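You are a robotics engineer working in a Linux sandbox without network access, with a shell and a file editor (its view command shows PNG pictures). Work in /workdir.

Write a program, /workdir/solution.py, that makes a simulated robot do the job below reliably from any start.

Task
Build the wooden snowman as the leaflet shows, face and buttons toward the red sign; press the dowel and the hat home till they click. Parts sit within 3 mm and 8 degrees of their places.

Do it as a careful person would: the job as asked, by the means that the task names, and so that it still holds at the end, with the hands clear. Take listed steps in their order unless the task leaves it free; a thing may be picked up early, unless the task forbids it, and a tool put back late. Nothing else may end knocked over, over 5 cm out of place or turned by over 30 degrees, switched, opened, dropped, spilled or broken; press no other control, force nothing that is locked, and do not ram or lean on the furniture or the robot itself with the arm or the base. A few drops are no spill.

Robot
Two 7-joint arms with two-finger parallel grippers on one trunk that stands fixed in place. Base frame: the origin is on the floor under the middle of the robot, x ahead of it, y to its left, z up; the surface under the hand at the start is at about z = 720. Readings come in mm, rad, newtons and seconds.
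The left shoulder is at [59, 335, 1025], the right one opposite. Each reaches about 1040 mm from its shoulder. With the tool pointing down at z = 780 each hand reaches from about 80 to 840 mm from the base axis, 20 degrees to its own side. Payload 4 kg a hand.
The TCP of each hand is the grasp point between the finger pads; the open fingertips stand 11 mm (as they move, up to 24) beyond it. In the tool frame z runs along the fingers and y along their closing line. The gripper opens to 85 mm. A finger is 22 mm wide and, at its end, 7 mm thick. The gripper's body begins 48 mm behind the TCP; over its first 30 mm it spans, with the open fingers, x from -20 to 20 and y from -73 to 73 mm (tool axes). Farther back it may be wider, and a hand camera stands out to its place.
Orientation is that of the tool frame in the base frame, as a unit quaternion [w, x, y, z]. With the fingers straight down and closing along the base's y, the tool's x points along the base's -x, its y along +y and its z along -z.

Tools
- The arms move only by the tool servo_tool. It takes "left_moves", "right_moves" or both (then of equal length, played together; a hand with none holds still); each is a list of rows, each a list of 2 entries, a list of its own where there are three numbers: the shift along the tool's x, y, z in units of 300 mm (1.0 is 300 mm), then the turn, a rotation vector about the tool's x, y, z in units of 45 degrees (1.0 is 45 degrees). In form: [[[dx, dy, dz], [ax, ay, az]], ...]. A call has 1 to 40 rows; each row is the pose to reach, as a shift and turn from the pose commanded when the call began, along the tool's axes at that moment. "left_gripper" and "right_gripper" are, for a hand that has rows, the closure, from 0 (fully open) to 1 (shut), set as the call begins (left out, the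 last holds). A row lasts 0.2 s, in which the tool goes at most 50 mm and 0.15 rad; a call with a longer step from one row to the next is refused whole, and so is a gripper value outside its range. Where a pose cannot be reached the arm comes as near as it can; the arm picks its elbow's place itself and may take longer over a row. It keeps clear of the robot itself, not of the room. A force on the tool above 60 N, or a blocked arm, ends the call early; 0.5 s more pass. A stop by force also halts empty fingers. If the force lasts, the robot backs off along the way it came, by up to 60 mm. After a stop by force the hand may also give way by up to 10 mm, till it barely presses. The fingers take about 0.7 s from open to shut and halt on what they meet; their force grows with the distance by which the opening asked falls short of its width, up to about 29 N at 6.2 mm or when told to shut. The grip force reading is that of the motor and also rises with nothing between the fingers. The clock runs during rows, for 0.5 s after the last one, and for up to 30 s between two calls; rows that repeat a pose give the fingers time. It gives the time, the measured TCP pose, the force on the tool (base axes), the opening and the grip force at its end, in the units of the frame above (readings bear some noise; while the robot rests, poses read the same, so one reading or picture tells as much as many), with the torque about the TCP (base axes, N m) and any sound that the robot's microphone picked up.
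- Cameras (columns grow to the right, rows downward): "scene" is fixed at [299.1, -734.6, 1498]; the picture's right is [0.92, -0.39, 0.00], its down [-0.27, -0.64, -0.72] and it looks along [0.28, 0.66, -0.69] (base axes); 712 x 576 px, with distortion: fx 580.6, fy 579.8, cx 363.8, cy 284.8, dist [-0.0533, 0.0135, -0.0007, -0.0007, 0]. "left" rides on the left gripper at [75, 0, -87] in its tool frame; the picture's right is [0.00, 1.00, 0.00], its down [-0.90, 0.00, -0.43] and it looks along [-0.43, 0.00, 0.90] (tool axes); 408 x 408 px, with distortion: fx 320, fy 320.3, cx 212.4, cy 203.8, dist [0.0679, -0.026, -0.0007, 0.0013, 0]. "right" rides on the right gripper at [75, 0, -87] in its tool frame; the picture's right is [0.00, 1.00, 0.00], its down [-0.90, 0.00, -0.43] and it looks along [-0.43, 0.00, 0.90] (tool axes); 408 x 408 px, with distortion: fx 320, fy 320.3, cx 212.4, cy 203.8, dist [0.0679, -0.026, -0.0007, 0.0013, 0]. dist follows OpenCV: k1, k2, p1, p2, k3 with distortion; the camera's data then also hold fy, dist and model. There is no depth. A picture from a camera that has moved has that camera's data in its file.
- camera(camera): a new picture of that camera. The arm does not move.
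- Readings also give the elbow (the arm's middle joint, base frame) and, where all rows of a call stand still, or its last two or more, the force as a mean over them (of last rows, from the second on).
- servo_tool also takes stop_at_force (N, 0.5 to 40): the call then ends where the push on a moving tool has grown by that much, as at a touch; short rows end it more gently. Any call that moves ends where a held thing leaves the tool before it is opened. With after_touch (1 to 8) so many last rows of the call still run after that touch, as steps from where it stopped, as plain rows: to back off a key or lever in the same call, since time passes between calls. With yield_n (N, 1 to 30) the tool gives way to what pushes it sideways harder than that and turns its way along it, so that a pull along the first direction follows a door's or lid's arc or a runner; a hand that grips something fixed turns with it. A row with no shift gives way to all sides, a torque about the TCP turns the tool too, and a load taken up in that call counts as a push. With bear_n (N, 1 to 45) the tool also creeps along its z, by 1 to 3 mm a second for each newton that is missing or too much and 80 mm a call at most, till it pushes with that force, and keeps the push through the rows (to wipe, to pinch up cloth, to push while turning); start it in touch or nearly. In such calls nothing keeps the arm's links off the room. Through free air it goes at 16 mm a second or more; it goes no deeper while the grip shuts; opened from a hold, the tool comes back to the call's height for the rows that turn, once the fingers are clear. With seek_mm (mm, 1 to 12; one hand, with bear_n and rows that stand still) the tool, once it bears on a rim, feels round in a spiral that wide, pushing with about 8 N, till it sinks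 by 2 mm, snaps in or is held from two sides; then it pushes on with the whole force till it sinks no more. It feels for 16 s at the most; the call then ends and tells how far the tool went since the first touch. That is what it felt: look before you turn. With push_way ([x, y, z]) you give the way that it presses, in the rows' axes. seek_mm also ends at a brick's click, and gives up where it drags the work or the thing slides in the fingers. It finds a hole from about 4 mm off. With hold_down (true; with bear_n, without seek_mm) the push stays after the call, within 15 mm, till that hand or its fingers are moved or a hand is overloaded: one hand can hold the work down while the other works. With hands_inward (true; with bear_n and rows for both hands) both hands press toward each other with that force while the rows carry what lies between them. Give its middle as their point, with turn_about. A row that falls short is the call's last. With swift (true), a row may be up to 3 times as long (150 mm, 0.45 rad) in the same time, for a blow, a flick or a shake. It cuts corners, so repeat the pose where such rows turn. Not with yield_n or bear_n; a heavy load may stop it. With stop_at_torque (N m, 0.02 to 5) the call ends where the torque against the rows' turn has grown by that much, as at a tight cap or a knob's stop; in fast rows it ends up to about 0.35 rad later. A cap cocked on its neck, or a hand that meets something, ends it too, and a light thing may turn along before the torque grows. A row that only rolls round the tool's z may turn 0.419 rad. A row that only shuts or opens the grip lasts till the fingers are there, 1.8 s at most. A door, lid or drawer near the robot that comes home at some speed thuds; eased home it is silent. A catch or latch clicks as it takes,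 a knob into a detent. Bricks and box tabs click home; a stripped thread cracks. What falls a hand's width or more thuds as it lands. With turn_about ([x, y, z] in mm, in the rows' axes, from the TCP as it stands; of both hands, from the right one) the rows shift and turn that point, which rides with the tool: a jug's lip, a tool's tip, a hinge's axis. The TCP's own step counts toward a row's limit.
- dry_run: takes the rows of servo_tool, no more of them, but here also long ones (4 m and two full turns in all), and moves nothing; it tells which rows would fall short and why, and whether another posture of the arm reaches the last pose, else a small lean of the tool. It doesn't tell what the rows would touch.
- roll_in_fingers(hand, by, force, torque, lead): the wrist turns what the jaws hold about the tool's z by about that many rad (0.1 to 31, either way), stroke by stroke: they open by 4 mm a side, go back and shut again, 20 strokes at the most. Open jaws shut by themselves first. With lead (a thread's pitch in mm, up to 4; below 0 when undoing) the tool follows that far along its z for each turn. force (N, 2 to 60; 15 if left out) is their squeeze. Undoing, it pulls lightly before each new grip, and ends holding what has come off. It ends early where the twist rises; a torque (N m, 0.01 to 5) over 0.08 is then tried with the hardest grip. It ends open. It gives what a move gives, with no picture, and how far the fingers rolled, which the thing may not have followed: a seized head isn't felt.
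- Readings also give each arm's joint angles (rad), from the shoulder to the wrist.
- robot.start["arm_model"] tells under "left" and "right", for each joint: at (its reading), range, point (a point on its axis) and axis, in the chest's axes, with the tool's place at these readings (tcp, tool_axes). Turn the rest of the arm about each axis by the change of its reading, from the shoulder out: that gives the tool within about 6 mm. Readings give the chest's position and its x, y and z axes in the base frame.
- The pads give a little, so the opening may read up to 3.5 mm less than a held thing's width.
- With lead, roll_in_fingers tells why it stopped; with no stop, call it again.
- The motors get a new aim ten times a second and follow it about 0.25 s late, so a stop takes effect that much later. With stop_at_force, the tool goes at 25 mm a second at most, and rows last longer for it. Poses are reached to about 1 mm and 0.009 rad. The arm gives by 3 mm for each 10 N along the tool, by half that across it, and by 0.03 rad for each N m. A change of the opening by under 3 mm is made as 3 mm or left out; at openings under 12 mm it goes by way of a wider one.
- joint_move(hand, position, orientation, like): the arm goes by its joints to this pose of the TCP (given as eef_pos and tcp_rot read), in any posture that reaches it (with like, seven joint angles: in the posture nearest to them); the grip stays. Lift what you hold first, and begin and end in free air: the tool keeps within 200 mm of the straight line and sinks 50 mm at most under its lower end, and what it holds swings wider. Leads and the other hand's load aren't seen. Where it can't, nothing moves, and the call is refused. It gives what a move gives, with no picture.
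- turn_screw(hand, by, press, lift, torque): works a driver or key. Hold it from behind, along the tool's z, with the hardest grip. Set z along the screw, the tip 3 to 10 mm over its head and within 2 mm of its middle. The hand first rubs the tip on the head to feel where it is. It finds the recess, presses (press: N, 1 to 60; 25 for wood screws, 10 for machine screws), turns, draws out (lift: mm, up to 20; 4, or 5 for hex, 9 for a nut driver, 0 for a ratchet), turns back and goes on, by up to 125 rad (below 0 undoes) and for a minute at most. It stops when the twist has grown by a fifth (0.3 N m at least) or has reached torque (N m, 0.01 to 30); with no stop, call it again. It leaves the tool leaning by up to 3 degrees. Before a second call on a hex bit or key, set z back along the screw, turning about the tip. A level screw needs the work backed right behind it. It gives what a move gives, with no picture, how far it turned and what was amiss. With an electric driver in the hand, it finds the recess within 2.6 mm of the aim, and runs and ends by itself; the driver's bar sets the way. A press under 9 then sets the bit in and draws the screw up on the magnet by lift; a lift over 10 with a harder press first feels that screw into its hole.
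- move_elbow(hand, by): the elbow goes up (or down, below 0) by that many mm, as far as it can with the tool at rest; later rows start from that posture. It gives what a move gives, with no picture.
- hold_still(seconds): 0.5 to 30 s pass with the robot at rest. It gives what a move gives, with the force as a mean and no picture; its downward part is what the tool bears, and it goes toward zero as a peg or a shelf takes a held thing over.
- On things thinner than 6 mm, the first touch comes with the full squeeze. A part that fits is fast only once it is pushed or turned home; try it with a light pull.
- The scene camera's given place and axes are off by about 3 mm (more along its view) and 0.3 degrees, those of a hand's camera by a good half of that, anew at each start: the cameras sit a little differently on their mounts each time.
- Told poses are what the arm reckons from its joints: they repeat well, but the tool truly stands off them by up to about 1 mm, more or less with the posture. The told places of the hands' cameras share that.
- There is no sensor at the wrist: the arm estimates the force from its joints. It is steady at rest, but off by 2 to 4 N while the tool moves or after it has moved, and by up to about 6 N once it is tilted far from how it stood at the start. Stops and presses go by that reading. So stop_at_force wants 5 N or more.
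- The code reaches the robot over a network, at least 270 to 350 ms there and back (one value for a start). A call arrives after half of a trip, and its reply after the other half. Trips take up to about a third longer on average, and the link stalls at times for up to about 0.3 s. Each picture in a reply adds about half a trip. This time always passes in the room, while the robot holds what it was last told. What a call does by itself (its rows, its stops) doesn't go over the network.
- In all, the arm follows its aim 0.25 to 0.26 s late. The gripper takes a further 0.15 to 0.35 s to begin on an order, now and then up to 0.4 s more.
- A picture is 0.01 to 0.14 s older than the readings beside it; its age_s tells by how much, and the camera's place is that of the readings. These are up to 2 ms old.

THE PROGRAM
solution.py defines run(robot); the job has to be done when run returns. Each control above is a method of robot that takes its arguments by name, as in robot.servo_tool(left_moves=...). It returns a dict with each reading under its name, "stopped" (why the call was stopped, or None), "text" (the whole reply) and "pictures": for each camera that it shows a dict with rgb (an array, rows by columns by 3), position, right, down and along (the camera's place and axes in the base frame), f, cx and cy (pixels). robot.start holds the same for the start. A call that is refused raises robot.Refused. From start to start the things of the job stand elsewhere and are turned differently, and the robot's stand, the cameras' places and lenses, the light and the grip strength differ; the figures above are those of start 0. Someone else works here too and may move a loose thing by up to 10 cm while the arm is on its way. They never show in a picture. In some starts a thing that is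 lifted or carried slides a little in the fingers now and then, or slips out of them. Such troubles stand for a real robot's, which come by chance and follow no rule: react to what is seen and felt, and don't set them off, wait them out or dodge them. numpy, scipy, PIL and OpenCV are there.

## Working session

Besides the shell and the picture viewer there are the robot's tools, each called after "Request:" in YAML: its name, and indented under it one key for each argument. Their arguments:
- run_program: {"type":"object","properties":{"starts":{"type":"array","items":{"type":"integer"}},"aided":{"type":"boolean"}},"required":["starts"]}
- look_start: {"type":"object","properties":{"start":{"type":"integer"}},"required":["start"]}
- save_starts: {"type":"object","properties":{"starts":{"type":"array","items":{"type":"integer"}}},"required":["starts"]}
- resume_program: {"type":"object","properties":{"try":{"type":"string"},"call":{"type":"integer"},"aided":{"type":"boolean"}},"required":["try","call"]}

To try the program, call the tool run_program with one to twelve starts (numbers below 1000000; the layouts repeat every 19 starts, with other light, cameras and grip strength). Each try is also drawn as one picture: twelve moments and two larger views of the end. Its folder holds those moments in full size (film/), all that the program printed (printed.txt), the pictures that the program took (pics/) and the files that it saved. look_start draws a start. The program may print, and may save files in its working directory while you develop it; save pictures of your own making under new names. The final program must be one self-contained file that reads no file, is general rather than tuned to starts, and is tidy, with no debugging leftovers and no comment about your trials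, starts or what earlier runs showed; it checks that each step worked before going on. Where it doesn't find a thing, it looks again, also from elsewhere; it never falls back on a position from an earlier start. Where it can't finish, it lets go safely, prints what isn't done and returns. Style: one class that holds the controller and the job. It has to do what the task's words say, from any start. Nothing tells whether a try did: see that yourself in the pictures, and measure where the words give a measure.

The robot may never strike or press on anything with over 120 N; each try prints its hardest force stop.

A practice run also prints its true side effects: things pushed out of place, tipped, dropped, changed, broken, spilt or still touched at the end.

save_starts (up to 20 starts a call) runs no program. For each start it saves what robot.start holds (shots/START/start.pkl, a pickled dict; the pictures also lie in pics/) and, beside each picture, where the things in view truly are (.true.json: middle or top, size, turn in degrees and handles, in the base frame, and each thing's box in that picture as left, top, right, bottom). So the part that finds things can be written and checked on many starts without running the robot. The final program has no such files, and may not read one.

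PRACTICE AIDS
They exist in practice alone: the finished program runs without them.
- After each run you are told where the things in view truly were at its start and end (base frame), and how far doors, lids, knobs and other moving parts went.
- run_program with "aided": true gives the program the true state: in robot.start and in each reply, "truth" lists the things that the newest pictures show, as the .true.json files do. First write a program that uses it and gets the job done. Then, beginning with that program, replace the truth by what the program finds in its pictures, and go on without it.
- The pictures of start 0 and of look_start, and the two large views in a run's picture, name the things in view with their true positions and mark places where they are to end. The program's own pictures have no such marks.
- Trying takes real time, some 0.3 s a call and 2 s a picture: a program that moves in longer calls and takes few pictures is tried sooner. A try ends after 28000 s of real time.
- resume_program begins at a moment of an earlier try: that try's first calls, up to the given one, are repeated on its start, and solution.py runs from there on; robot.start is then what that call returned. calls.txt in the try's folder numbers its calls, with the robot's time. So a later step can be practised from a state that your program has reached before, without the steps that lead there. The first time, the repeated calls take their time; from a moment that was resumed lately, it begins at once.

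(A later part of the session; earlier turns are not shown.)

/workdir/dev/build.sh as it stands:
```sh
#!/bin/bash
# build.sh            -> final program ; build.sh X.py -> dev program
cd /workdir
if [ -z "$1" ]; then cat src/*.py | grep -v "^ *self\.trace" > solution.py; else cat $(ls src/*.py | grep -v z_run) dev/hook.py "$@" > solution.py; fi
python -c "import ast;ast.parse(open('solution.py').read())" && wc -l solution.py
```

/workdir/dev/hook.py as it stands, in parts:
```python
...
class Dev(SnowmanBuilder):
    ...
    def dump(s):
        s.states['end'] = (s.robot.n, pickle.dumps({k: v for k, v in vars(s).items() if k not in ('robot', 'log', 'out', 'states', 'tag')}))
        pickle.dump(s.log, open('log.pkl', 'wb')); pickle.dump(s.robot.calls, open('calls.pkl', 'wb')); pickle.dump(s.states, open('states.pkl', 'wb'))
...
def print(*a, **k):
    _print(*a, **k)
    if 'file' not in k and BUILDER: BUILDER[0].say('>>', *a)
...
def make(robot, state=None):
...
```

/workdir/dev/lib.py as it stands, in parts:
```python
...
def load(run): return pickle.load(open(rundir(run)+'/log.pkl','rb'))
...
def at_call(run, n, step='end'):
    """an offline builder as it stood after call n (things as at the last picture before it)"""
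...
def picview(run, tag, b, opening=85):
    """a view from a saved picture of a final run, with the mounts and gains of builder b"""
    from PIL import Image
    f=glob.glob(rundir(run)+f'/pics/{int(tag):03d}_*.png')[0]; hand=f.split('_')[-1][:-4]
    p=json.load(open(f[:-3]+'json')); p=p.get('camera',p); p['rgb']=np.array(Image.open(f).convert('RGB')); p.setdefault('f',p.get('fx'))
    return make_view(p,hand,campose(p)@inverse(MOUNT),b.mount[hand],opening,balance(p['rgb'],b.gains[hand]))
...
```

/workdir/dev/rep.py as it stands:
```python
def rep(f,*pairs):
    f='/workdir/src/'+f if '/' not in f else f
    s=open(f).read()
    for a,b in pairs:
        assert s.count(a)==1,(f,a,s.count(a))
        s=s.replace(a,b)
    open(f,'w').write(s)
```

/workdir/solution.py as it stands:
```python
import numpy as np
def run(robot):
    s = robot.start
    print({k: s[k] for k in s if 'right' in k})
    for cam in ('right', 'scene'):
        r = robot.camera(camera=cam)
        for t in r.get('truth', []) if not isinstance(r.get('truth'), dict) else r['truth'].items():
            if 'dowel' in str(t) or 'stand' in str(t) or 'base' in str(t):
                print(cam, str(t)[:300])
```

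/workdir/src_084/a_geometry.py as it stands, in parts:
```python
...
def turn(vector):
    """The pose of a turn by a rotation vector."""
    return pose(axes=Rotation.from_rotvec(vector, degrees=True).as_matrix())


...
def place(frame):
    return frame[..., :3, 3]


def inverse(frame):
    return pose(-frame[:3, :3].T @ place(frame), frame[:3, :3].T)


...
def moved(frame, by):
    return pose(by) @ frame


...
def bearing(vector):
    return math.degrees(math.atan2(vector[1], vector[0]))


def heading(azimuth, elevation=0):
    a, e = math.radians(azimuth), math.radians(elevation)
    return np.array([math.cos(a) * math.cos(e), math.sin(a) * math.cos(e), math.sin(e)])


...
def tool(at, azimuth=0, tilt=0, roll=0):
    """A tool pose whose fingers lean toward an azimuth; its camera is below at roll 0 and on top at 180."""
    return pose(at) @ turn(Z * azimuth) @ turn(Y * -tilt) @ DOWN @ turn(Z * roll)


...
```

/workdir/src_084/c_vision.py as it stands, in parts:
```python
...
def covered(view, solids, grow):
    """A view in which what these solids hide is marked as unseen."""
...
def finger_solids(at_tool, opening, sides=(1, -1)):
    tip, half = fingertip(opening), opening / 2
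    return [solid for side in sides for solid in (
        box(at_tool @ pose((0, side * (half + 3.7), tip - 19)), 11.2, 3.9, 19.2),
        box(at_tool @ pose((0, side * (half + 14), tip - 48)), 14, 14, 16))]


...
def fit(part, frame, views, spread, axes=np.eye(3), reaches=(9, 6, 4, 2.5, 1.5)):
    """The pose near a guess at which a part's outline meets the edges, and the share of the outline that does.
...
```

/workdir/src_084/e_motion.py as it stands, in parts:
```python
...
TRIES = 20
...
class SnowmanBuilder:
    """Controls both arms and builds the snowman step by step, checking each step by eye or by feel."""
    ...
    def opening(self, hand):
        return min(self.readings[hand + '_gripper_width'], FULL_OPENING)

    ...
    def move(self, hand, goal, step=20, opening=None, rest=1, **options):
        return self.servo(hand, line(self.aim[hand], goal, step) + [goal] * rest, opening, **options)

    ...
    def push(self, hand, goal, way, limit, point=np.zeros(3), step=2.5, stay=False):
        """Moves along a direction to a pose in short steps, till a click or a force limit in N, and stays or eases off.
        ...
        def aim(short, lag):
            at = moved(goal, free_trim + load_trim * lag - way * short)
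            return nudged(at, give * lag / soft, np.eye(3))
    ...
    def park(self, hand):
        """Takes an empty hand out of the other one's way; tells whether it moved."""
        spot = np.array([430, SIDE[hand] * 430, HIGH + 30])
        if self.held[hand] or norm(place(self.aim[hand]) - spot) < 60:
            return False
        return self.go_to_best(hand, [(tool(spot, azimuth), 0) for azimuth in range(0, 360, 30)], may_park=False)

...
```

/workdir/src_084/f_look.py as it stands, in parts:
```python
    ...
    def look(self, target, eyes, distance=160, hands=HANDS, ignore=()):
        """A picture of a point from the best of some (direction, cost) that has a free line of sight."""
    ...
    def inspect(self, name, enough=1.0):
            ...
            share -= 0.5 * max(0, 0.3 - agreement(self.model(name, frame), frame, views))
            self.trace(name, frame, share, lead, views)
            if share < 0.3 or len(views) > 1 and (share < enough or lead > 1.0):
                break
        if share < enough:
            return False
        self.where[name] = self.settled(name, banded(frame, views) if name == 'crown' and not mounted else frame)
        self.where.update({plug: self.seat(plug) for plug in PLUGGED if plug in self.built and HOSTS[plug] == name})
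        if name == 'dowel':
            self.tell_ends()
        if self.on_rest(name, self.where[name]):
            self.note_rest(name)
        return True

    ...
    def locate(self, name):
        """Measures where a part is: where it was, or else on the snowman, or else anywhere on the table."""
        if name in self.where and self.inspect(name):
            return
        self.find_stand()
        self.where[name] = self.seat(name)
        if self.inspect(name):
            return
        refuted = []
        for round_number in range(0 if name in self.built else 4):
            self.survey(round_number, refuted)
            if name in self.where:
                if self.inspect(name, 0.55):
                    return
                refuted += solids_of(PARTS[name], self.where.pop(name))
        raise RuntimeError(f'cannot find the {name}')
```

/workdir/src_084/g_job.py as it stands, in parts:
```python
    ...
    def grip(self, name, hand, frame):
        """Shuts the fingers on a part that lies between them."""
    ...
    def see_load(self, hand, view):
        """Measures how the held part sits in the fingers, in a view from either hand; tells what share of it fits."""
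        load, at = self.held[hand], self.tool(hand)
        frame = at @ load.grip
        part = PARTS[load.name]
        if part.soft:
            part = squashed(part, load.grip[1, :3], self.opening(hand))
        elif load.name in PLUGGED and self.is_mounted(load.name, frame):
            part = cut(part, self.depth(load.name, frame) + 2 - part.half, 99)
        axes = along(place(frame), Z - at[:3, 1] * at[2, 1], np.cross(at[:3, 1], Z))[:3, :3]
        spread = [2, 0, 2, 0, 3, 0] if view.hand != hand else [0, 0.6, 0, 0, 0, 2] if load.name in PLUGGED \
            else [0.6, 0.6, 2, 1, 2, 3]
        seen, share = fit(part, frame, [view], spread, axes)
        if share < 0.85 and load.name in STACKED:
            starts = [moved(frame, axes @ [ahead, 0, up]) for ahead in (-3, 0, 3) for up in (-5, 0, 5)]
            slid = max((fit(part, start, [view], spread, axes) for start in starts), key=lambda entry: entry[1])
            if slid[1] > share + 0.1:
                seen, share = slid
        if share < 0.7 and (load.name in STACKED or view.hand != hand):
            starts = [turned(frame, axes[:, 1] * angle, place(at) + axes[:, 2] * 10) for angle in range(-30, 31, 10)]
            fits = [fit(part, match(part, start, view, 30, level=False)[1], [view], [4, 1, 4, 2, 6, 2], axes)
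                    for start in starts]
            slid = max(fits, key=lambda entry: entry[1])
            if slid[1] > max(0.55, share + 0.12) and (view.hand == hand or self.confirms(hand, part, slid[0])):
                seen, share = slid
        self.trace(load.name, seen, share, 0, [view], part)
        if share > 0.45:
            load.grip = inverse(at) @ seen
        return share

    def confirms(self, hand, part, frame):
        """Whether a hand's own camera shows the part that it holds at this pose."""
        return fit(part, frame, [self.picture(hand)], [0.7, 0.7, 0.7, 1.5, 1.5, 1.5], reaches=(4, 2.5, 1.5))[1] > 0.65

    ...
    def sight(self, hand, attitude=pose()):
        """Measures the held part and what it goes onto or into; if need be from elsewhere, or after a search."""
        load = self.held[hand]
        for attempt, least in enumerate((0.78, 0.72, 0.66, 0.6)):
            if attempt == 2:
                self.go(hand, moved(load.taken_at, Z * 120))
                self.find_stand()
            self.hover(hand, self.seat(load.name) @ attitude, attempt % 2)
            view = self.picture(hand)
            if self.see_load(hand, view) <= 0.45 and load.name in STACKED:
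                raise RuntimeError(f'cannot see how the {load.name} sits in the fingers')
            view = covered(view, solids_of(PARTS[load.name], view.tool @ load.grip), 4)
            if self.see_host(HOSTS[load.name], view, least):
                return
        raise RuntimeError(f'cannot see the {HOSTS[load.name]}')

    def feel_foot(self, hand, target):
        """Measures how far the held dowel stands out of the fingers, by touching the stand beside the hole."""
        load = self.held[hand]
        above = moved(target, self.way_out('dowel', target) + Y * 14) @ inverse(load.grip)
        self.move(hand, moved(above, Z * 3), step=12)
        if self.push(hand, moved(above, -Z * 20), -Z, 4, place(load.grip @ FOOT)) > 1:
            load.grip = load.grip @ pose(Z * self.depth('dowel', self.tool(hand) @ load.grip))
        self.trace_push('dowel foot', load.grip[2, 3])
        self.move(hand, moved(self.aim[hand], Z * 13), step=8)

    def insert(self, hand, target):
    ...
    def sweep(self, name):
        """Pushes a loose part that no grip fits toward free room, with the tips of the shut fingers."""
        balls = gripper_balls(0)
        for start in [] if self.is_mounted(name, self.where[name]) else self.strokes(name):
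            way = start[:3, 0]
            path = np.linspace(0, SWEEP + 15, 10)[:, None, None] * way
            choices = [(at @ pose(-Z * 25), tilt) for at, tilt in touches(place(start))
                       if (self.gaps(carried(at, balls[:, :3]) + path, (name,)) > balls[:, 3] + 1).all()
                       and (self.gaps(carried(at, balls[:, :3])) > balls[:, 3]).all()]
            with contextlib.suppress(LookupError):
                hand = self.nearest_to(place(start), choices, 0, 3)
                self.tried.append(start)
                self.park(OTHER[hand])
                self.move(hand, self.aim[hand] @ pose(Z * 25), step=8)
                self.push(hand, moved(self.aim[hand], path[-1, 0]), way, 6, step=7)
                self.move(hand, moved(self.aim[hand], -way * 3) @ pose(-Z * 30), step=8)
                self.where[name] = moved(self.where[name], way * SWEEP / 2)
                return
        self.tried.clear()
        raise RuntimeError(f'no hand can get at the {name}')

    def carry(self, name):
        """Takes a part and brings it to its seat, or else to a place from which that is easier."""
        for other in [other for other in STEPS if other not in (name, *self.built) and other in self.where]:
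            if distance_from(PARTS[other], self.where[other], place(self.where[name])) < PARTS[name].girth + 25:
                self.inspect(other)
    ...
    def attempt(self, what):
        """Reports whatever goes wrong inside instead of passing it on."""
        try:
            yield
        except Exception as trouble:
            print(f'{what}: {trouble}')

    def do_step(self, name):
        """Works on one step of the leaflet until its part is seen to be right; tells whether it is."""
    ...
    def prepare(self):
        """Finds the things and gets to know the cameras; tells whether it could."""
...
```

View /workdir/v/a.png

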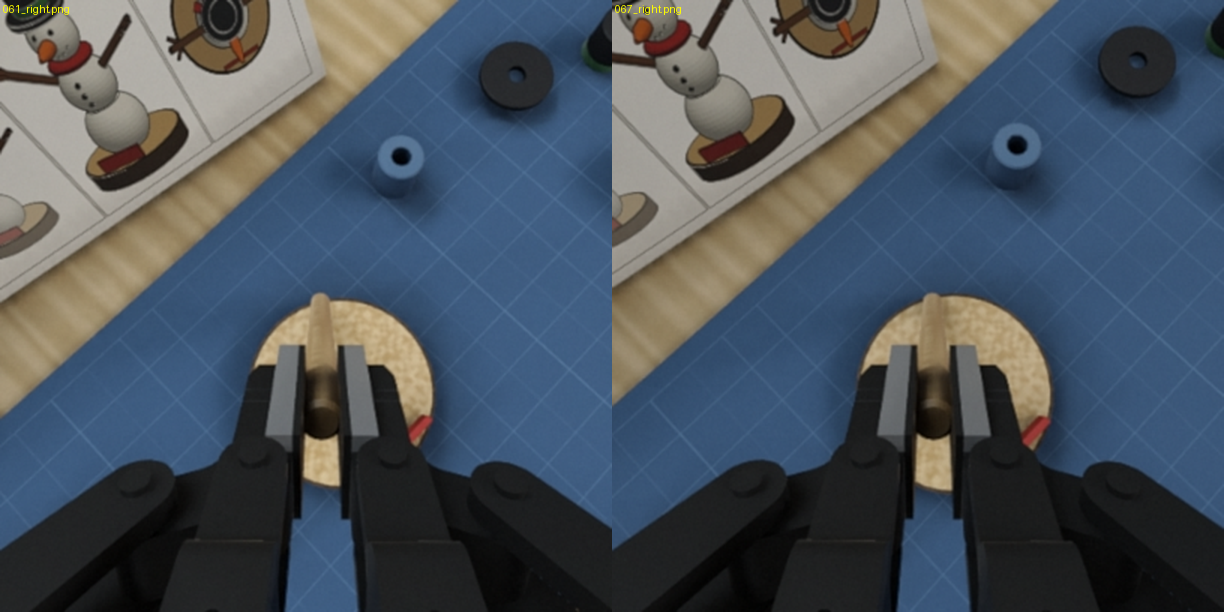

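```bash
cd /workdir && cat > dev/t_dw.py <<'E'
exec(open('/workdir/dev/lib.py').read())
b=at_call('85:299',41)
L=[e for e in load('85:299') if e['n']==41][0]
true=b.held['right'].grip.copy()
print(true.round(2))
b.trace=lambda n,f,s,l,v,*a: print('   ',n,'share %.2f'%s,'tilt vs true %.1f'%np.degrees(np.arccos(min(1,((inverse(b.tool('right'))@f)[:3,2]@true[:3,2])))), (place(inverse(b.tool('right'))@f@FOOT)-place(true@FOOT)).round(1))
for run,tag in (('84:299',53),('85:299',53),('87:299',61),('86:299',67)):
    v=picview(run,tag,b,10)
    T=v.tool; b.readings['right_eef_pos']=place(T); b.readings['right_tcp_rot']=np.roll(Rotation.from_matrix(T[:3,:3]).as_quat(),1)
    print(run,tag, 'plain share',fit(PARTS['dowel'],T@true,[v],[0.6,0.6,0.6,1,1,1])[1])
    for ang in (0,-20,-10,10,20):
        b.held['right'].grip=turn(Y*ang)@true
        print(ang,end=''); b.see_load('right',v)
E
time python dev/t_dw.py; grep -n "^def fit" -A42 src/c_vision.py; grep -n "^def sightings" -A32 src/c_vision.py
```

```text
[[  0.93   0.25   0.26 -16.47]
 [  0.26  -0.97   0.     0.  ]
 [  0.25   0.07  -0.97  76.12]
 [  0.     0.     0.     1.  ]]
84:299 53 plain share 0.7090909090909091
0    dowel share 0.73 tilt vs true 0.4 [-0.6  0.  -1.1]
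-20    dowel share 1.00 tilt vs true 22.8 [-51.1   0.5 -18.6]
-10    dowel share 0.77 tilt vs true 27.7 [-62.7   6.  -30.6]
10    dowel share 0.79 tilt vs true 20.9 [-53.7   2.  -23.3]
20    dowel share 0.40 tilt vs true 20.1 [54.1 -1.2  2.6]
85:299 53 plain share 0.8070175438596491
0    dowel share 0.81 tilt vs true 0.3 [-0.3  0.4 -0.4]
-20    dowel share 1.00 tilt vs true 21.3 [-50.2  -0.  -26. ]
-10    dowel share 0.85 tilt vs true 27.4 [-62.3   6.1 -30.3]
10    dowel share 0.92 tilt vs true 19.6 [-48.7   1.2 -20.3]
20    dowel share 0.71 tilt vs true 6.4 [-9.4  9.5 -3.8]
87:299 61 plain share 0.9272727272727272
0    dowel share 0.91 tilt vs true 0.3 [-0.9  0.2 -0. ]
-20    dowel share 0.94 tilt vs true 20.3 [-49.9   0.8 -21.9]
-10    dowel share 0.74 tilt vs true 9.8 [-25.    0.6  -8.3]
10    dowel share 0.66 tilt vs true 8.7 [-36.    2.7 -17.5]
20    dowel share 0.66 tilt vs true 8.3 [-35.5   2.7 -18.3]
86:299 67 plain share 0.6428571428571429
0    dowel share 0.78 tilt vs true 3.5 [-4.   3.5  4.6]
-20    dowel share 1.00 tilt vs true 20.7 [-47.3   0.2 -26.4]
-10    dowel share 0.74 tilt vs true 9.9 [-25.3   0.7  -8.5]
10    dowel share 0.75 tilt vs true 10.4 [-36.6   2.2 -17.1]
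20    dowel share 0.74 tilt vs true 10.3 [-35.9   2.3 -17.6]
191:def fit(part, frame, views, spread, axes=np.eye(3), reaches=(9, 6, 4, 2.5, 1.5)):
192-    """The pose near a guess at which a part's outline meets the edges, and the share of the outline that does.
193-
194-    spread tells how far the guess may be off: three shifts and three turns, along the given axes."""
195-    spread, change = np.r_[spread, 0.5, 0.6], np.zeros(8)
196-    for reach in reaches:
197-        found = [edges(part, nudged(frame, change, axes), view, reach) for view in views]
198-        if sum(len(f.points) for f in found) < 12:
199-            return frame, 0.0
200-
201-        def residuals(values):
202-            trial = nudged(frame, values, axes)
203-            return np.concatenate([misses(f, trial) - np.where(f.is_mark, values[7], values[6]) for f in found])
204-        weight = min(1, 40 * len(views) / sum(len(f.points) for f in found))
205-        change = solve(residuals, spread * math.sqrt(weight), change, reach * 0.7)
206-    return nudged(frame, change, axes), (abs(residuals(change)) < 1).sum() / sum(f.tried for f in found)
207-
208-
209-def window(image, corner, size):
210-    """A cut of an image that is zero beyond its border."""
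211-    return cv2.warpAffine(image, np.float32([[1, 0, -corner[0]], [0, 1, -corner[1]]]), tuple(int(n) for n in size))
212-
213-
214-def match(part, frame, view, reach, level=True):
215-    """Slides a part's silhouette by up to so many pixels to where its colour lies inside and not around it.
216-
217-    Gives how well it fits there (None where too little of it shows) and the pose, shifted on its level or
218-    else across the line of sight."""
219-    eye = place(view.camera)
220-    solids = solids_of(part, frame)[:1 if part.colour == 'orange' else None]
221-    if min(((solid - eye) @ view.camera[:3, 2]).min() for solid in solids) < 30:
222-        return None, frame
223-    pixels = [project(view, solid) for solid in solids]
224-    band = max(3, round(4 * view.focal[0] / norm(place(frame) - eye)))
225-    corner = np.floor(np.concatenate(pixels).min(0)) - band - 2
226-    size = (np.concatenate(pixels).max(0) - corner + band + 3).astype(int)
227-    inside = np.zeros(size[::-1], np.float32)
228-    for hull in pixels:
229-        cv2.fillConvexPoly(inside, cv2.convexHull(((hull - corner) * 16).astype(np.int32)), 1, shift=4)
230-    around = cv2.dilate(inside, cv2.getStructuringElement(cv2.MORPH_ELLIPSE, (2 * band + 1,) * 2)) - inside
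231-    free = window(view.free, corner - reach, size + 2 * reach)
232-    colour = window(likeness(view, part.colour), corner - reach, size + 2 * reach) * free
233-    seen = [cv2.matchTemplate(free, kernel, cv2.TM_CCORR) for kernel in (inside, around)]
--
364:def fitted_mount(views, stands):
365-    """The camera's mount, and the stand's place, at which the stand lies alike in all views."""
366-    found = [edges(PARTS['stand'], stand, view, 1.5) for view, stand in zip(views, stands)]
367-    middle = pose((*place(np.mean(stands, 0))[:2], BOARD + PARTS['stand'].half))
368-
369-    def residuals(values):
370-        result = []
371-        for f, stand in zip(found, stands):
372-            f.view.camera = f.view.tool @ MOUNT @ nudged(pose(), values, np.eye(3))
373-            gaps = misses(f, pose(place(middle) + values[6:9], stand[:3, :3]))
374-            result.append(np.where(f.is_mark, 0.25 * (gaps - values[10]), 0.15 * (gaps - values[9])))
375-        return np.concatenate(result)
376-    values = solve(residuals, np.array([1.6, 1.6, 2.5, 0.17, 0.17, 0.17, 9, 9, 0.2, 0.3, 0.6]), np.zeros(11), 10)
377-    return MOUNT @ nudged(pose(), values, np.eye(3)), place(middle) + values[6:9]
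378-
379-
380-def from_above(views, colour, height):
381-    """Where on the floor plan the views show a colour at this height."""
382-    pixels = [project(view, FLOOR_PLAN + Z * height) for view in views]
383-    shown = sum(sample(likeness(view, colour) * view.free, at) for view, at in zip(views, pixels))
384-    return (shown > 0.5 * sum(sample(view.free, at) for view, at in zip(views, pixels)) + 0.1).astype(np.uint8)
385-
386-
387-def board_in(views):
388-    """The corners of the project board, or None if it is unseen."""
389-    blue = cv2.morphologyEx(from_above(views, 'blue', BOARD), cv2.MORPH_OPEN, np.ones((9, 9)))
390-    points = FLOOR_PLAN[blue > 0][:, :2].astype(np.float32)
391-    return cv2.boxPoints(cv2.minAreaRect(points)) if len(points) > 1000 else None
392-
393-
394-def leaflet_in(views):
395-    """The pose of the leaflet's sheet: at the middle of its foot, x into it, z up along it. None if unseen."""
396-    xs, ys = FLOOR_PLAN[0, :, 0], FLOOR_PLAN[:, 0, 1]
397-    paper = cv2.morphologyEx(from_above(views, 'paper', TABLE) * (xs > 500), cv2.MORPH_OPEN, np.ones((4, 4)))
398-    count, labels, stats, _ = cv2.connectedComponentsWithStats(cv2.dilate(paper, np.ones((21, 1))))
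399-    if count < 2 or stats[1:, cv2.CC_STAT_HEIGHT].max() < 80:
400-        return None
401-    sheet = (labels == 1 + stats[1:, cv2.CC_STAT_HEIGHT].argmax()) & (paper > 0)
402-    y, x = ys[sheet.any(1)], xs[sheet.argmax(1)][sheet.any(1)]
403-    slants = np.radians(np.arange(-20, 20.1, 0.5))
404-    depths = x - np.tan(slants)[:, None] * y
405-    votes = (abs(depths[:, :, None] - depths[:, None]) < 4).sum(-1)
406-    best, anchor = np.unravel_index(votes.argmax(), votes.shape)
265:def sightings(part, attitudes, views):
266-    """Where a part may lie in one of its attitudes: (score, pose), the likeliest first."""
267-    found = []
268-    for view in views:
269-        for at in patches(part, view, np.mean([place(frame)[2] for frame in attitudes])):
270-            reach = int(max(min(part.half, 55), 0.7 * part.radius) * view.focal[0] / norm(at - place(view.camera)))
271-            pixel = project(view, at)
272-            tries = [match(part, pose(on_level(view, pixel, place(frame)[2])[0], frame[:3, :3]), view, reach)
273-                     for frame in attitudes]
274-            score, frame = max(tries, key=lambda entry: entry[0] or 0)
275-            if (score or 0) > 0.3:
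276-                frame = match(part, frame, view, 6)[1]
277-                found.append((agreement(part, frame, views), frame))
278-    kept = []
279-    for score, frame in sorted(found, key=lambda entry: -entry[0]):
280-        if all(norm((place(frame) - place(other))[:2]) > 20 + min(part.half / 2, 16) for _, other in kept):
281-            kept.append((score, frame))
282-    return kept
283-
284-
285-def mark_scores(part, frames, views):
286-    """For each pose of a ball, how much of its holes and dots falls on dark places of the pictures."""
287-    scores = np.zeros(len(frames))
288-    for view in views:
289-        eye, light = place(view.camera), likeness(view, 'light')
290-        scale = view.focal[0] / norm(place(frames[0]) - eye)
291-        kernel = cv2.getStructuringElement(cv2.MORPH_ELLIPSE, (int(14 * scale) | 1,) * 2)
292-        dark = cv2.GaussianBlur(1 - light / (cv2.morphologyEx(light, cv2.MORPH_CLOSE, kernel) + 1), (0, 0), 0.4 * scale)
293-        evidence = (np.minimum(dark, 0.6) - 0.15) * view.free
294-        for spot in part.marks:
295-            points = carried(frames @ spot.frame, np.vstack([np.zeros(3), RING[::12] * 0.55 * spot.radius]))
296-            facing = ((frames[:, :3, :3] @ spot.frame[:3, 2]) * unit(eye - points[:, 0])).sum(-1)
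297-            weight = ramp(facing, 0.12, 0.45) * min(spot.radius, 3.5)
real	0m4.320s
user	0m4.352s
sys	0m0.091s
```

```bash
cd /workdir && grep -n "def __init__" -A26 src/e_motion.py; grep -n "^STACKED\|^PRESSED\|^TRIES" src/*.py; cat > /tmp/p.py <<'E'
exec(open('/workdir/dev/rep.py').read())
rep('g_job.py',
("""        if share < 0.7 and (load.name in STACKED or view.hand != hand):
""","""        if share < 0.7 and (load.name in STACKED and load.name != 'dowel' or view.hand != hand):
"""),
("""            if slid[1] > max(0.55, share + 0.12) and (view.hand == hand or self.confirms(hand, part, slid[0])):
""","""            if slid[1] > max(0.55, share + 0.12) and (load.name in STACKED or self.confirms(hand, part, slid[0])):
"""),
('''        """Measures how far the held dowel stands out of the fingers, by touching the stand beside the hole."""
''','''        """Measures how far the held dowel stands out of the fingers, by touching the stand beside the hole.

        Tells whether it did touch."""
'''),
("""        if self.push(hand, moved(above, -Z * 20), -Z, 4, place(load.grip @ FOOT)) > 1:
            load.grip""","""        touched = self.push(hand, moved(above, -Z * 20), -Z, 4, place(load.grip @ FOOT)) > 1
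        if touched:
            load.grip"""),
("""        self.move(hand, moved(self.aim[hand], Z * 13), step=8)
""",'''        self.move(hand, moved(self.aim[hand], Z * (13 if touched else 40)), step=8)
        return touched

    def see_hang(self, hand):
        """Measures with the other hand how the held dowel hangs, as its own hand's camera sees it nearly end on."""
        at = self.tool(hand)
        eyes = [(heading(bearing(at[:3, 1]) + side + aside, rise), abs(aside) + abs(rise - 35))
                for side in (0, 180) for aside in range(-45, 46, 15) for rise in (20, 35, 50)]
        with contextlib.suppress(LookupError):
            view = self.look(place(at @ self.held[hand].grip), eyes, 220, [OTHER[hand]])
            self.see_load(hand, covered(view, finger_solids(at, self.opening(hand), [-1, 1]), 4))
            self.park(OTHER[hand])
'''),
("""            if name == 'dowel':
                self.feel_foot(hand, target)
""","""            if name == 'dowel' and not self.feel_foot(hand, target):
                self.see_hang(hand)
                continue
"""),
("""        self.tried.clear()
        for again in range(TRIES):
            with self.attempt(name):
""","""        self.tried.clear()
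        self.vain_searches = 0
        for again in range(TRIES):
            if self.vain_searches == SEARCHES:
                break
            with self.attempt(name):
"""))
rep('f_look.py',
("""        raise RuntimeError(f'cannot find the {name}')
""","""        self.vain_searches += 1
        raise RuntimeError(f'cannot find the {name}')
"""))
E
python /tmp/p.py; grep -n "def finger_solids" -A8 src/*.py; cat dev/x2.py; grep -n "def make" -A12 dev/hook.py
```

```text
14:    def __init__(self, robot):
15-        self.robot = robot
16-        self.readings = dict(robot.start)
17-        chest = pose(robot.start['chest position'], np.array(robot.start['chest axes']).T)
18-        self.arms = {hand: arm_of(robot.start['arm_model'][hand], chest) for hand in HANDS}
19-        self.aim = {hand: self.tool(hand) for hand in HANDS}
20-        self.slack = dict(self.aim)
21-        self.mount = {hand: MOUNT for hand in HANDS}
22-        self.gains = {hand: balance(robot.start['pictures'][hand]['rgb'], None) for hand in HANDS}
23-        self.held = {hand: None for hand in HANDS}
24-        self.where = {}
25-        self.rests = {}
26-        self.board = None
27-        self.leaflet = None
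28-        self.calibrated = set()
29-        self.built = set()
30-        self.home = set()
31-        self.tried = []
32-        self.prodded = set()
33-        self.handled = []
34-        self.presses = collections.Counter()
35-        self.foot = np.zeros(3)
36-
37-    # ------------------------------------------------------------ readings
38-
39-    def tool(self, hand):
40-        rotation = Rotation.from_quat(np.roll(self.readings[hand + '_tcp_rot'], -1))
src/b_parts.py:103:STACKED = {'dowel': 74, 'large ball': 33, 'buttoned ball': 75, 'scarf': 98, 'head': 118, 'brim': 136.5, 'crown': 152}
src/b_parts.py:108:PRESSED, FACING, TWIGS = ('dowel', 'crown'), ('buttoned ball', 'scarf', 'head'), ('left twig', 'right twig')
src/e_motion.py:6:TRIES = 20
src/c_vision.py:52:def finger_solids(at_tool, opening, sides=(1, -1)):
src/c_vision.py-53-    tip, half = fingertip(opening), opening / 2
src/c_vision.py-54-    return [solid for side in sides for solid in (
src/c_vision.py-55-        box(at_tool @ pose((0, side * (half + 3.7), tip - 19)), 11.2, 3.9, 19.2),
src/c_vision.py-56-        box(at_tool @ pose((0, side * (half + 14), tip - 48)), 14, 14, 16))]
src/c_vision.py-57-
src/c_vision.py-58-
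src/c_vision.py-59-def balance(rgb, gains):
src/c_vision.py-60-    """Gains that give the project board its own blue; the ones so far where too little of it shows.
TRIES = 14
def run(robot):
    b = make(robot)
    try:
        b.build()
    finally:
        b.dump()
79:def make(robot, state=None):
80-    if state is None: b = Dev(Spy(robot))
81-    else:
82-        import base64
83-        b = Dev.__new__(Dev); b.robot = Spy(robot); b.log = []; b.tag = ''; b.out = open('trace.txt', 'w'); b.states = {}
84-        vars(b).update(pickle.loads(base64.b64decode(state)))
85-        b.built = set(b.built); vars(b).setdefault('home', vars(b).get('snapped')); vars(b).setdefault('tried', []); vars(b).setdefault('presses', collections.Counter()); vars(b).setdefault('foot', np.zeros(3)); vars(b).setdefault('prodded', set()); vars(b).__setitem__('handled', b.handled if isinstance(vars(b).get('handled'), list) else ['x']); [vars(p).setdefault('wide_from', -p.half) for p, _ in b.rests.values()]
86-    BUILDER[:] = [b]
87-    return b
```

```bash
cd /workdir && cat > /tmp/p.py <<'E'
exec(open('/workdir/dev/rep.py').read())
rep('e_motion.py',("TRIES = 20\n","TRIES, SEARCHES = 20, 4\n"),
("""        self.tried = []
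""","""        self.tried = []
        self.vain_searches = 0
"""))
rep('g_job.py',("finger_solids(at, self.opening(hand), [-1, 1])","finger_solids(at, self.opening(hand))"),
("""            if self.see_load(hand, view) <= 0.45 and load.name in STACKED:
                raise""","""            share = self.see_load(hand, view)
            if share < 0.6 and load.name == 'dowel' and not attempt:
                self.see_hang(hand)
                continue
            if share <= 0.45 and load.name in STACKED:
                raise"""))
E
python /tmp/p.py; cat > dev/x8c.py <<'E'
TRIES = 3
def run(robot):
    b = make(robot)
    insert = b.insert
    def spoiled(hand, target):
        y = b.where['stand'][1, 3]
        angle = -20 if y < -40 else 20
        b.held[hand].grip = turn(Y * angle) @ b.held[hand].grip
        print('spoiled by', angle)
        insert(hand, target)
    b.insert = spoiled
    try:
        b.prepare(); b.do_step('dowel')
    finally:
        b.dump()
E
dev/build.sh dev/x8c.py; awk 'length>120' src/*.py
```

```text
2221 solution.py
```

Request:
run_program:
  starts: [299,290]
  aided: true

```text
start 299: the program crashed; ended at 62 s after 27 calls; force stops 0; side effects: none; picture: runs/088_start299/film.png
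truly, at the start (base frame, mm): large ball middle [666.0, 128.0, 749.0], turned 78.0 degrees; buttoned ball middle [595.0, -299.0, 745.0], turned 8.0 degrees; felt scarf middle [513.0, 346.0, 730.0], turned -103.0 degrees; snowman head middle [637.0, 40.0, 742.0], turned -106.0 degrees; hat brim middle [705.0, -285.0, 737.0], turned -90.0 degrees; carrot nose middle [585.0, 205.0, 742.0], turned 180.0 degrees; twig arm middle [565.0, 297.0, 742.0], turned 90.0 degrees; twig arm middle [575.0, -397.0, 742.0], turned -90.0 degrees; long dowel middle [715.0, -185.0, 804.0], turned 180.0 degrees; hat crown middle [677.0, -346.0, 739.0], turned -74.0 degrees; log stand middle [645.0, -65.0, 743.0], turned -90.0 degrees; snowman project board middle [625.0, -65.0, 738.0], turned -90.0 degrees
truly, at the end (base frame, mm): large ball middle [666.0, 128.0, 749.0], turned 78.0 degrees; felt scarf middle [513.0, 346.0, 730.0], turned -103.0 degrees; snowman head middle [637.0, 40.0, 742.0], turned -106.0 degrees; hat brim middle [705.0, -285.0, 737.0], turned -90.0 degrees; carrot nose middle [585.0, 205.0, 742.0], turned 180.0 degrees; twig arm middle [565.0, 297.0, 742.0], turned 90.0 degrees; long dowel middle [715.0, -185.0, 804.0], turned 180.0 degrees; hat crown middle [677.0, -346.0, 739.0], turned -74.0 degrees; log stand middle [645.0, -65.0, 743.0], turned -90.0 degrees; snowman project board middle [625.0, -65.0, 738.0], turned -90.0 degrees; snowman leaflet middle [917.0, -10.0, 853.0], turned -97.0 degrees
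Traceback (most recent call last):
  File "solution.py", line 2219, in run
    b.prepare(); b.do_step('dowel')
                 ~~~~~~~~~^^^^^^^^^
  File "solution.py", line 2173, in do_step
    s.states[name + "'" * sum(k.rstrip("'") == name for k in s.states)] = (s.robot.n, pickle.dumps({k: v for k, v in vars(s).items() if k not in ('robot', 'log', 'out', 'states', 'tag')}))
                                                                                      ~~~~~~~~~~~~^^^^^^^^^^^^^^^^^^^^^^^^^^^^^^^^^^^^^^^^^^^^^^^^^^^^^^^^^^^^^^^^^^^^^^^^^^^^^^^^^^^^^^^^^
AttributeError: Can't get local object 'run.<locals>.spoiled'

During handling of the above exception, another exception occurred:

Traceback (most recent call last):
  File "solution.py", line 2221, in run
    b.dump()
    ~~~~~~^^
  File "solution.py", line 2191, in dump
    s.states['end'] = (s.robot.n, pickle.dumps({k: v for k, v in vars(s).items() if k not in ('robot', 'log', 'out', 'states', 'tag')}))
                                  ~~~~~~~~~~~~^^^^^^^^^^^^^^^^^^^^^^^^^^^^^^^^^^^^^^^^^^^^^^^^^^^^^^^^^^^^^^^^^^^^^^^^^^^^^^^^^^^^^^^^^
AttributeError: Can't get local object 'run.<locals>.spoiled'

start 290: the program crashed; ended at 70 s after 28 calls; force stops 0; side effects: none; picture: runs/088_start290/film.png
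truly, at the start (base frame, mm): large ball middle [810.0, 264.0, 743.0], turned -13.0 degrees; buttoned ball middle [482.0, -224.0, 745.0], turned -154.0 degrees; felt scarf middle [434.0, 329.0, 730.0], turned 45.0 degrees; snowman head middle [479.0, 104.0, 742.0], turned -127.0 degrees; hat brim middle [655.0, -285.0, 737.0], turned -90.0 degrees; carrot nose middle [535.0, 205.0, 742.0], turned 180.0 degrees; twig arm middle [515.0, 297.0, 742.0], turned 90.0 degrees; twig arm middle [525.0, -397.0, 742.0], turned -90.0 degrees; long dowel middle [665.0, -185.0, 804.0], turned 180.0 degrees; hat crown middle [668.0, -395.0, 739.0], turned -151.0 degrees; log stand middle [595.0, -65.0, 743.0], turned -90.0 degrees; snowman project board middle [575.0, -65.0, 738.0], turned -90.0 degrees; snowman leaflet middle [868.0, -130.0, 853.0], turned -96.0 degrees
truly, at the end (base frame, mm): large ball middle [810.0, 264.0, 743.0], turned -13.0 degrees; buttoned ball middle [482.0, -224.0, 745.0], turned -154.0 degrees; felt scarf middle [434.0, 329.0, 730.0], turned 45.0 degrees; snowman head middle [479.0, 104.0, 742.0], turned -127.0 degrees; hat brim middle [655.0, -285.0, 737.0], turned -90.0 degrees; carrot nose middle [535.0, 205.0, 742.0], turned 180.0 degrees; twig arm middle [515.0, 297.0, 742.0], turned 90.0 degrees; long dowel middle [665.0, -185.0, 804.0], turned 180.0 degrees; hat crown middle [668.0, -395.0, 739.0], turned -151.0 degrees; log stand middle [595.0, -65.0, 743.0], turned -90.0 degrees; snowman project board middle [575.0, -65.0, 738.0], turned -90.0 degrees; snowman leaflet middle [868.0, -130.0, 853.0], turned -96.0 degrees
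Traceback (most recent call last):
  File "solution.py", line 2219, in run
    b.prepare(); b.do_step('dowel')
                 ~~~~~~~~~^^^^^^^^^
  File "solution.py", line 2173, in do_step
    s.states[name + "'" * sum(k.rstrip("'") == name for k in s.states)] = (s.robot.n, pickle.dumps({k: v for k, v in vars(s).items() if k not in ('robot', 'log', 'out', 'states', 'tag')}))
                                                                                      ~~~~~~~~~~~~^^^^^^^^^^^^^^^^^^^^^^^^^^^^^^^^^^^^^^^^^^^^^^^^^^^^^^^^^^^^^^^^^^^^^^^^^^^^^^^^^^^^^^^^^
AttributeError: Can't get local object 'run.<locals>.spoiled'

During handling of the above exception, another exception occurred:

Traceback (most recent call last):
  File "solution.py", line 2221, in run
    b.dump()
    ~~~~~~^^
  File "solution.py", line 2191, in dump
    s.states['end'] = (s.robot.n, pickle.dumps({k: v for k, v in vars(s).items() if k not in ('robot', 'log', 'out', 'states', 'tag')}))
                                  ~~~~~~~~~~~~^^^^^^^^^^^^^^^^^^^^^^^^^^^^^^^^^^^^^^^^^^^^^^^^^^^^^^^^^^^^^^^^^^^^^^^^^^^^^^^^^^^^^^^^^
AttributeError: Can't get local object 'run.<locals>.spoiled'
```

```bash
cd /workdir; for d in runs/088_*; do cat $d/printed.txt | head; cut -c1-170 $d/trace.txt | sed -n '/PLAN/,$p'; done
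```

```text
Traceback (most recent call last):
  File "solution.py", line 2219, in run
    b.prepare(); b.do_step('dowel')
                 ~~~~~~~~~^^^^^^^^^
  File "solution.py", line 2173, in do_step
    s.states[name + "'" * sum(k.rstrip("'") == name for k in s.states)] = (s.robot.n, pickle.dumps({k: v for k, v in vars(s).items() if k not in ('robot', 'log', 'out', 'states', 'tag')}))
                                                                                      ~~~~~~~~~~~~^^^^^^^^^^^^^^^^^^^^^^^^^^^^^^^^^^^^^^^^^^^^^^^^^^^^^^^^^^^^^^^^^^^^^^^^^^^^^^^^^^^^^^^^^
AttributeError: Can't get local object 'run.<locals>.spoiled'

During handling of the above exception, another exception occurred:
Traceback (most recent call last):
  File "solution.py", line 2219, in run
    b.prepare(); b.do_step('dowel')
                 ~~~~~~~~~^^^^^^^^^
  File "solution.py", line 2173, in do_step
    s.states[name + "'" * sum(k.rstrip("'") == name for k in s.states)] = (s.robot.n, pickle.dumps({k: v for k, v in vars(s).items() if k not in ('robot', 'log', 'out', 'states', 'tag')}))
                                                                                      ~~~~~~~~~~~~^^^^^^^^^^^^^^^^^^^^^^^^^^^^^^^^^^^^^^^^^^^^^^^^^^^^^^^^^^^^^^^^^^^^^^^^^^^^^^^^^^^^^^^^^
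AttributeError: Can't get local object 'run.<locals>.spoiled'

During handling of the above exception, another exception occurred:
```

```bash
cd /workdir && cat > dev/x8c.py <<'E'
TRIES = 3
_insert = SnowmanBuilder.insert
def spoiled(b, hand, target):
    angle = -20 if b.where['stand'][0, 3] > 620 else 20
    b.held[hand].grip = turn(Y * angle) @ b.held[hand].grip
    print('spoiled by', angle)
    _insert(b, hand, target)
SnowmanBuilder.insert = spoiled
def run(robot):
    b = make(robot)
    try:
        b.prepare(); b.do_step('dowel')
    finally:
        b.dump()
E
dev/build.sh dev/x8c.py
```

```text
2220 solution.py
```

Request:
run_program:
  starts: [299,290]
  aided: true

```text
start 299: the program ran to its end; ended at 352 s after 189 calls; force stops 0; side effects: none; picture: runs/089_start299/film.png
truly, at the start (base frame, mm): large ball middle [666.0, 128.0, 749.0], turned 78.0 degrees; buttoned ball middle [595.0, -299.0, 745.0], turned 8.0 degrees; felt scarf middle [513.0, 346.0, 730.0], turned -103.0 degrees; snowman head middle [637.0, 40.0, 742.0], turned -106.0 degrees; hat brim middle [705.0, -285.0, 737.0], turned -90.0 degrees; carrot nose middle [585.0, 205.0, 742.0], turned 180.0 degrees; twig arm middle [565.0, 297.0, 742.0], turned 90.0 degrees; twig arm middle [575.0, -397.0, 742.0], turned -90.0 degrees; long dowel middle [715.0, -185.0, 804.0], turned 180.0 degrees; hat crown middle [677.0, -346.0, 739.0], turned -74.0 degrees; log stand middle [645.0, -65.0, 743.0], turned -90.0 degrees; snowman project board middle [625.0, -65.0, 738.0], turned -90.0 degrees
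truly, at the end (base frame, mm): large ball middle [666.0, 128.0, 749.0], turned 78.0 degrees; buttoned ball middle [595.0, -299.0, 745.0], turned 8.0 degrees; felt scarf middle [513.0, 346.0, 730.0], turned -103.0 degrees; snowman head middle [637.0, 40.0, 742.0], turned -106.0 degrees; hat brim middle [705.0, -285.0, 737.0], turned -90.0 degrees; carrot nose middle [585.0, 205.0, 742.0], turned 180.0 degrees; twig arm middle [565.0, 297.0, 742.0], turned 90.0 degrees; twig arm middle [575.0, -397.0, 742.0], turned -90.0 degrees; long dowel middle [656.0, -73.0, 751.0], turned 47.0 degrees; hat crown middle [677.0, -346.0, 739.0], turned -74.0 degrees
spoiled by -20
dowel: the fingers met something on their way to the dowel

start 290: the program ran to its end; ended at 237 s after 115 calls; force stops 0; side effects: none; picture: runs/089_start290/film.png
truly, at the start (base frame, mm): large ball middle [810.0, 264.0, 743.0], turned -13.0 degrees; buttoned ball middle [482.0, -224.0, 745.0], turned -154.0 degrees; felt scarf middle [434.0, 329.0, 730.0], turned 45.0 degrees; snowman head middle [479.0, 104.0, 742.0], turned -127.0 degrees; hat brim middle [655.0, -285.0, 737.0], turned -90.0 degrees; carrot nose middle [535.0, 205.0, 742.0], turned 180.0 degrees; twig arm middle [515.0, 297.0, 742.0], turned 90.0 degrees; twig arm middle [525.0, -397.0, 742.0], turned -90.0 degrees; long dowel middle [665.0, -185.0, 804.0], turned 180.0 degrees; hat crown middle [668.0, -395.0, 739.0], turned -151.0 degrees; log stand middle [595.0, -65.0, 743.0], turned -90.0 degrees; snowman project board middle [575.0, -65.0, 738.0], turned -90.0 degrees; snowman leaflet middle [868.0, -130.0, 853.0], turned -96.0 degrees
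truly, at the end (base frame, mm): large ball middle [810.0, 264.0, 743.0], turned -13.0 degrees; buttoned ball middle [482.0, -224.0, 745.0], turned -154.0 degrees; felt scarf middle [434.0, 329.0, 730.0], turned 45.0 degrees; snowman head middle [479.0, 104.0, 742.0], turned -127.0 degrees; hat brim middle [655.0, -285.0, 737.0], turned -90.0 degrees; carrot nose middle [535.0, 205.0, 742.0], turned 180.0 degrees; twig arm middle [515.0, 297.0, 742.0], turned 90.0 degrees; twig arm middle [525.0, -397.0, 742.0], turned -90.0 degrees; long dowel middle [594.0, -65.0, 810.0], turned 30.0 degrees; hat crown middle [668.0, -395.0, 739.0], turned -151.0 degrees; log stand middle [595.0, -65.0, 743.0], turned -90.0 degrees; snowman project board middle [575.0, -65.0, 738.0], turned -90.0 degrees; snowman leaflet middle [868.0, -130.0, 853.0], turned -96.0 degrees
spoiled by 20
```

```bash
cd /workdir; for d in runs/089_*; do cat $d/printed.txt | head -5 | cut -c1-150; cut -c1-170 $d/trace.txt | sed -n '/PLAN/,$p'; done
```

```text
spoiled by 20
[32 76s] PLAN dowel right cost 5 pick az 48 tilt 0 camaz 45 put az -105 tilt 0 camaz -105 [596. -66. 810.] yaw -150 grip [-0.  -0.  78.7]
[35 82s] take dowel r 1 [ 666.  -185.5  804. ] az -0.1 tilt 0.4 share 1.00 lead 0.0 err [ 1.  -0.5  0. ] yaw -90.1 truetilt 0
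[40 91s] >> spoiled by 20
[42 98s] see_load dowel r 1 [596.5 -54.4 833.3] az -150.2 tilt 2.6 share 0.38 lead 0.0 err [ -5.5 -27.4  -4.7] yaw -88.2 truetilt 20
[44 103s] see_load dowel l 1 [602.1 -25.9 837.7] az -151.9 tilt 20.3 share 0.86 lead 0.0 err [ 0.1  1.1 -0.3] yaw -89.9 truetilt 20
[47 111s] see_load dowel r 1 [572.8 -78.5 833.7] az -150.2 tilt 0.4 share 1.00 lead 0.0 err [ 0.8  0.5 -1.3] yaw -90.2 truetilt 0
[47 111s] see_host stand r 1 [595.3 -66.  736. ] az 179.8 tilt 0.0 share 1.00 lead 0.0 err [ 0.3 -1.   0. ] yaw -0.2 truetilt 0
[57 125s]   pushed dowel foot short 78.5 clicks 0
[71 144s]   pushed dowel short 0.2 clicks 0
[79 154s]   pushed dowel short -9.3 clicks 0
[86 172s] inspect dowel r 1 [595.  -66.2 813.7] az -150.0 tilt 1.1 share 0.96 lead inf err [-0.  -0.2 -1.3] yaw -90.0 truetilt 1
[89 183s] inspect dowel r 2 [595.5 -66.5 814.3] az -149.9 tilt 1.0 share 0.98 lead inf err [ 0.5 -0.5 -0.7] yaw -89.9 truetilt 1
[105 208s]    CALL servo_tool None ['heard: snap']
[105 209s]   pushed dowel short -2.0 clicks 1
[112 226s] inspect dowel r 1 [594.8 -65.9 808.9] az -149.7 tilt 1.1 share 0.98 lead inf err [ 0.8 -0.9 -1.1] yaw -89.7 truetilt 1
[115 236s] inspect dowel r 2 [595.2 -66.1 809.7] az -149.6 tilt 0.7 share 0.98 lead inf err [ 1.2 -1.1 -0.3] yaw -89.6 truetilt 1
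[115 236s] === DONE dowel
spoiled by -20
dowel: the fingers met something on their way to the dowel
[31 68s] PLAN dowel right cost 10 pick az 45 tilt 15 camaz 45 put az -45 tilt 15 camaz -45 [646. -65. 810.] yaw -90 grip [-17.1  -0.   76.4]
[34 74s] take dowel r 1 [ 715.9 -185.4  804. ] az 0.1 tilt 0.4 share 1.00 lead 0.0 err [ 0.9 -0.4  0. ] yaw -89.9 truetilt 0
[39 82s] >> spoiled by -20
[41 88s] see_load dowel r 1 [611.6 -31.4 833.8] az -90.0 tilt 1.4 share 0.95 lead 0.0 err [-16.4  16.6  -6.2] yaw -88.0 truetilt 20
[41 88s] see_host stand r 1 [646.1 -64.9 736. ] az 180.0 tilt 0.0 share 0.79 lead 0.0 err [ 1.1  0.1 -0. ] yaw -0.0 truetilt 0
[53 104s]   pushed dowel foot short 60.7 clicks 0
[67 121s]   pushed dowel short 5.1 clicks 0
[70 124s] see_load dowel r 1 [610.1 -29.3 833.6] az -89.9 tilt 0.5 share 0.83 lead 0.0 err [-16.9  17.7   2.6] yaw -87.9 truetilt 20
[70 124s] see_host stand r 1 [646.3 -65.8 736. ] az 180.0 tilt 0.0 share 0.83 lead 0.0 err [0.3 0.2 0. ] yaw -0.0 truetilt 0
[80 138s]   pushed dowel foot short 59.3 clicks 0
[94 155s]   pushed dowel short 5.1 clicks 0
[97 159s] see_load dowel r 1 [608.7 -28.2 828.6] az -89.8 tilt 1.4 share 1.00 lead 0.0 err [-20.3  19.8  -2.4] yaw -87.8 truetilt 22
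[97 159s] see_host stand r 1 [647.4 -67.1 736. ] az 180.0 tilt 0.0 share 0.83 lead 0.0 err [ 0.4 -0.1 -0. ] yaw -1.0 truetilt 0
[109 174s]   pushed dowel foot short 55.6 clicks 0
[119 187s]   pushed dowel short -0.2 clicks 0
[123 192s]   pushed dowel short -16.4 clicks 0
[130 206s] inspect dowel r 1 [641.9 -67.4 806.7] az -89.4 tilt 0.6 share 0.22 lead inf err [-14.1   5.6  55.7] yaw -46.4 truetilt 90
[134 214s] inspect dowel r 1 [645.1 -69.3 807.8] az -179.9 tilt 0.8 share 0.21 lead inf err [-10.9   3.7  56.8] yaw -136.9 truetilt 90
[144 247s] inspect dowel r 1 [ 412.7 -233.3  730.8] az 180.0 tilt 90.0 share -0.11 lead inf err [-243.3 -160.3  -20.1] yaw -137.0 truetilt 90
[158 290s] inspect dowel r 1 [ 568.6 -522.9  732.2] az -178.4 tilt 89.6 share 0.62 lead inf err [ -87.4 -449.9  -18.8] yaw -135.4 truetilt 90
[161 300s] inspect dowel r 2 [ 580.4 -513.2  721.5] az 99.3 tilt 90.0 share 0.59 lead inf err [ -75.6 -440.2  -29.5] yaw 142.3 truetilt 90
[161 300s] PLAN dowel right cost 58 pick az -0 tilt 30 camaz -0 put az 60 tilt 60 camaz -120 [646. -67. 810.] yaw -120 grip [-17.3  -0.   15.8]
[165 311s] take dowel r 1 [ 581.1 -513.8  721.5] az 179.9 tilt 90.0 share 0.57 lead 0.0 err [ -74.9 -440.8  -29.5] yaw -137.1 truetilt 90
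[170 319s] >> dowel: the fingers met something on their way to the dowel
[175 330s] inspect dowel r 1 [ 584.3 -516.2  718.7] az 151.0 tilt 89.4 share 0.64 lead inf err [ -71.7 -443.2  -32.3] yaw -166.0 truetilt 90
[177 333s] inspect dowel r 2 [ 592.7 -528.4  704. ] az 166.6 tilt 89.3 share 0.66 lead inf err [ -63.3 -455.4  -47. ] yaw -150.4 truetilt 90
[189 352s] === FAILED dowel
```

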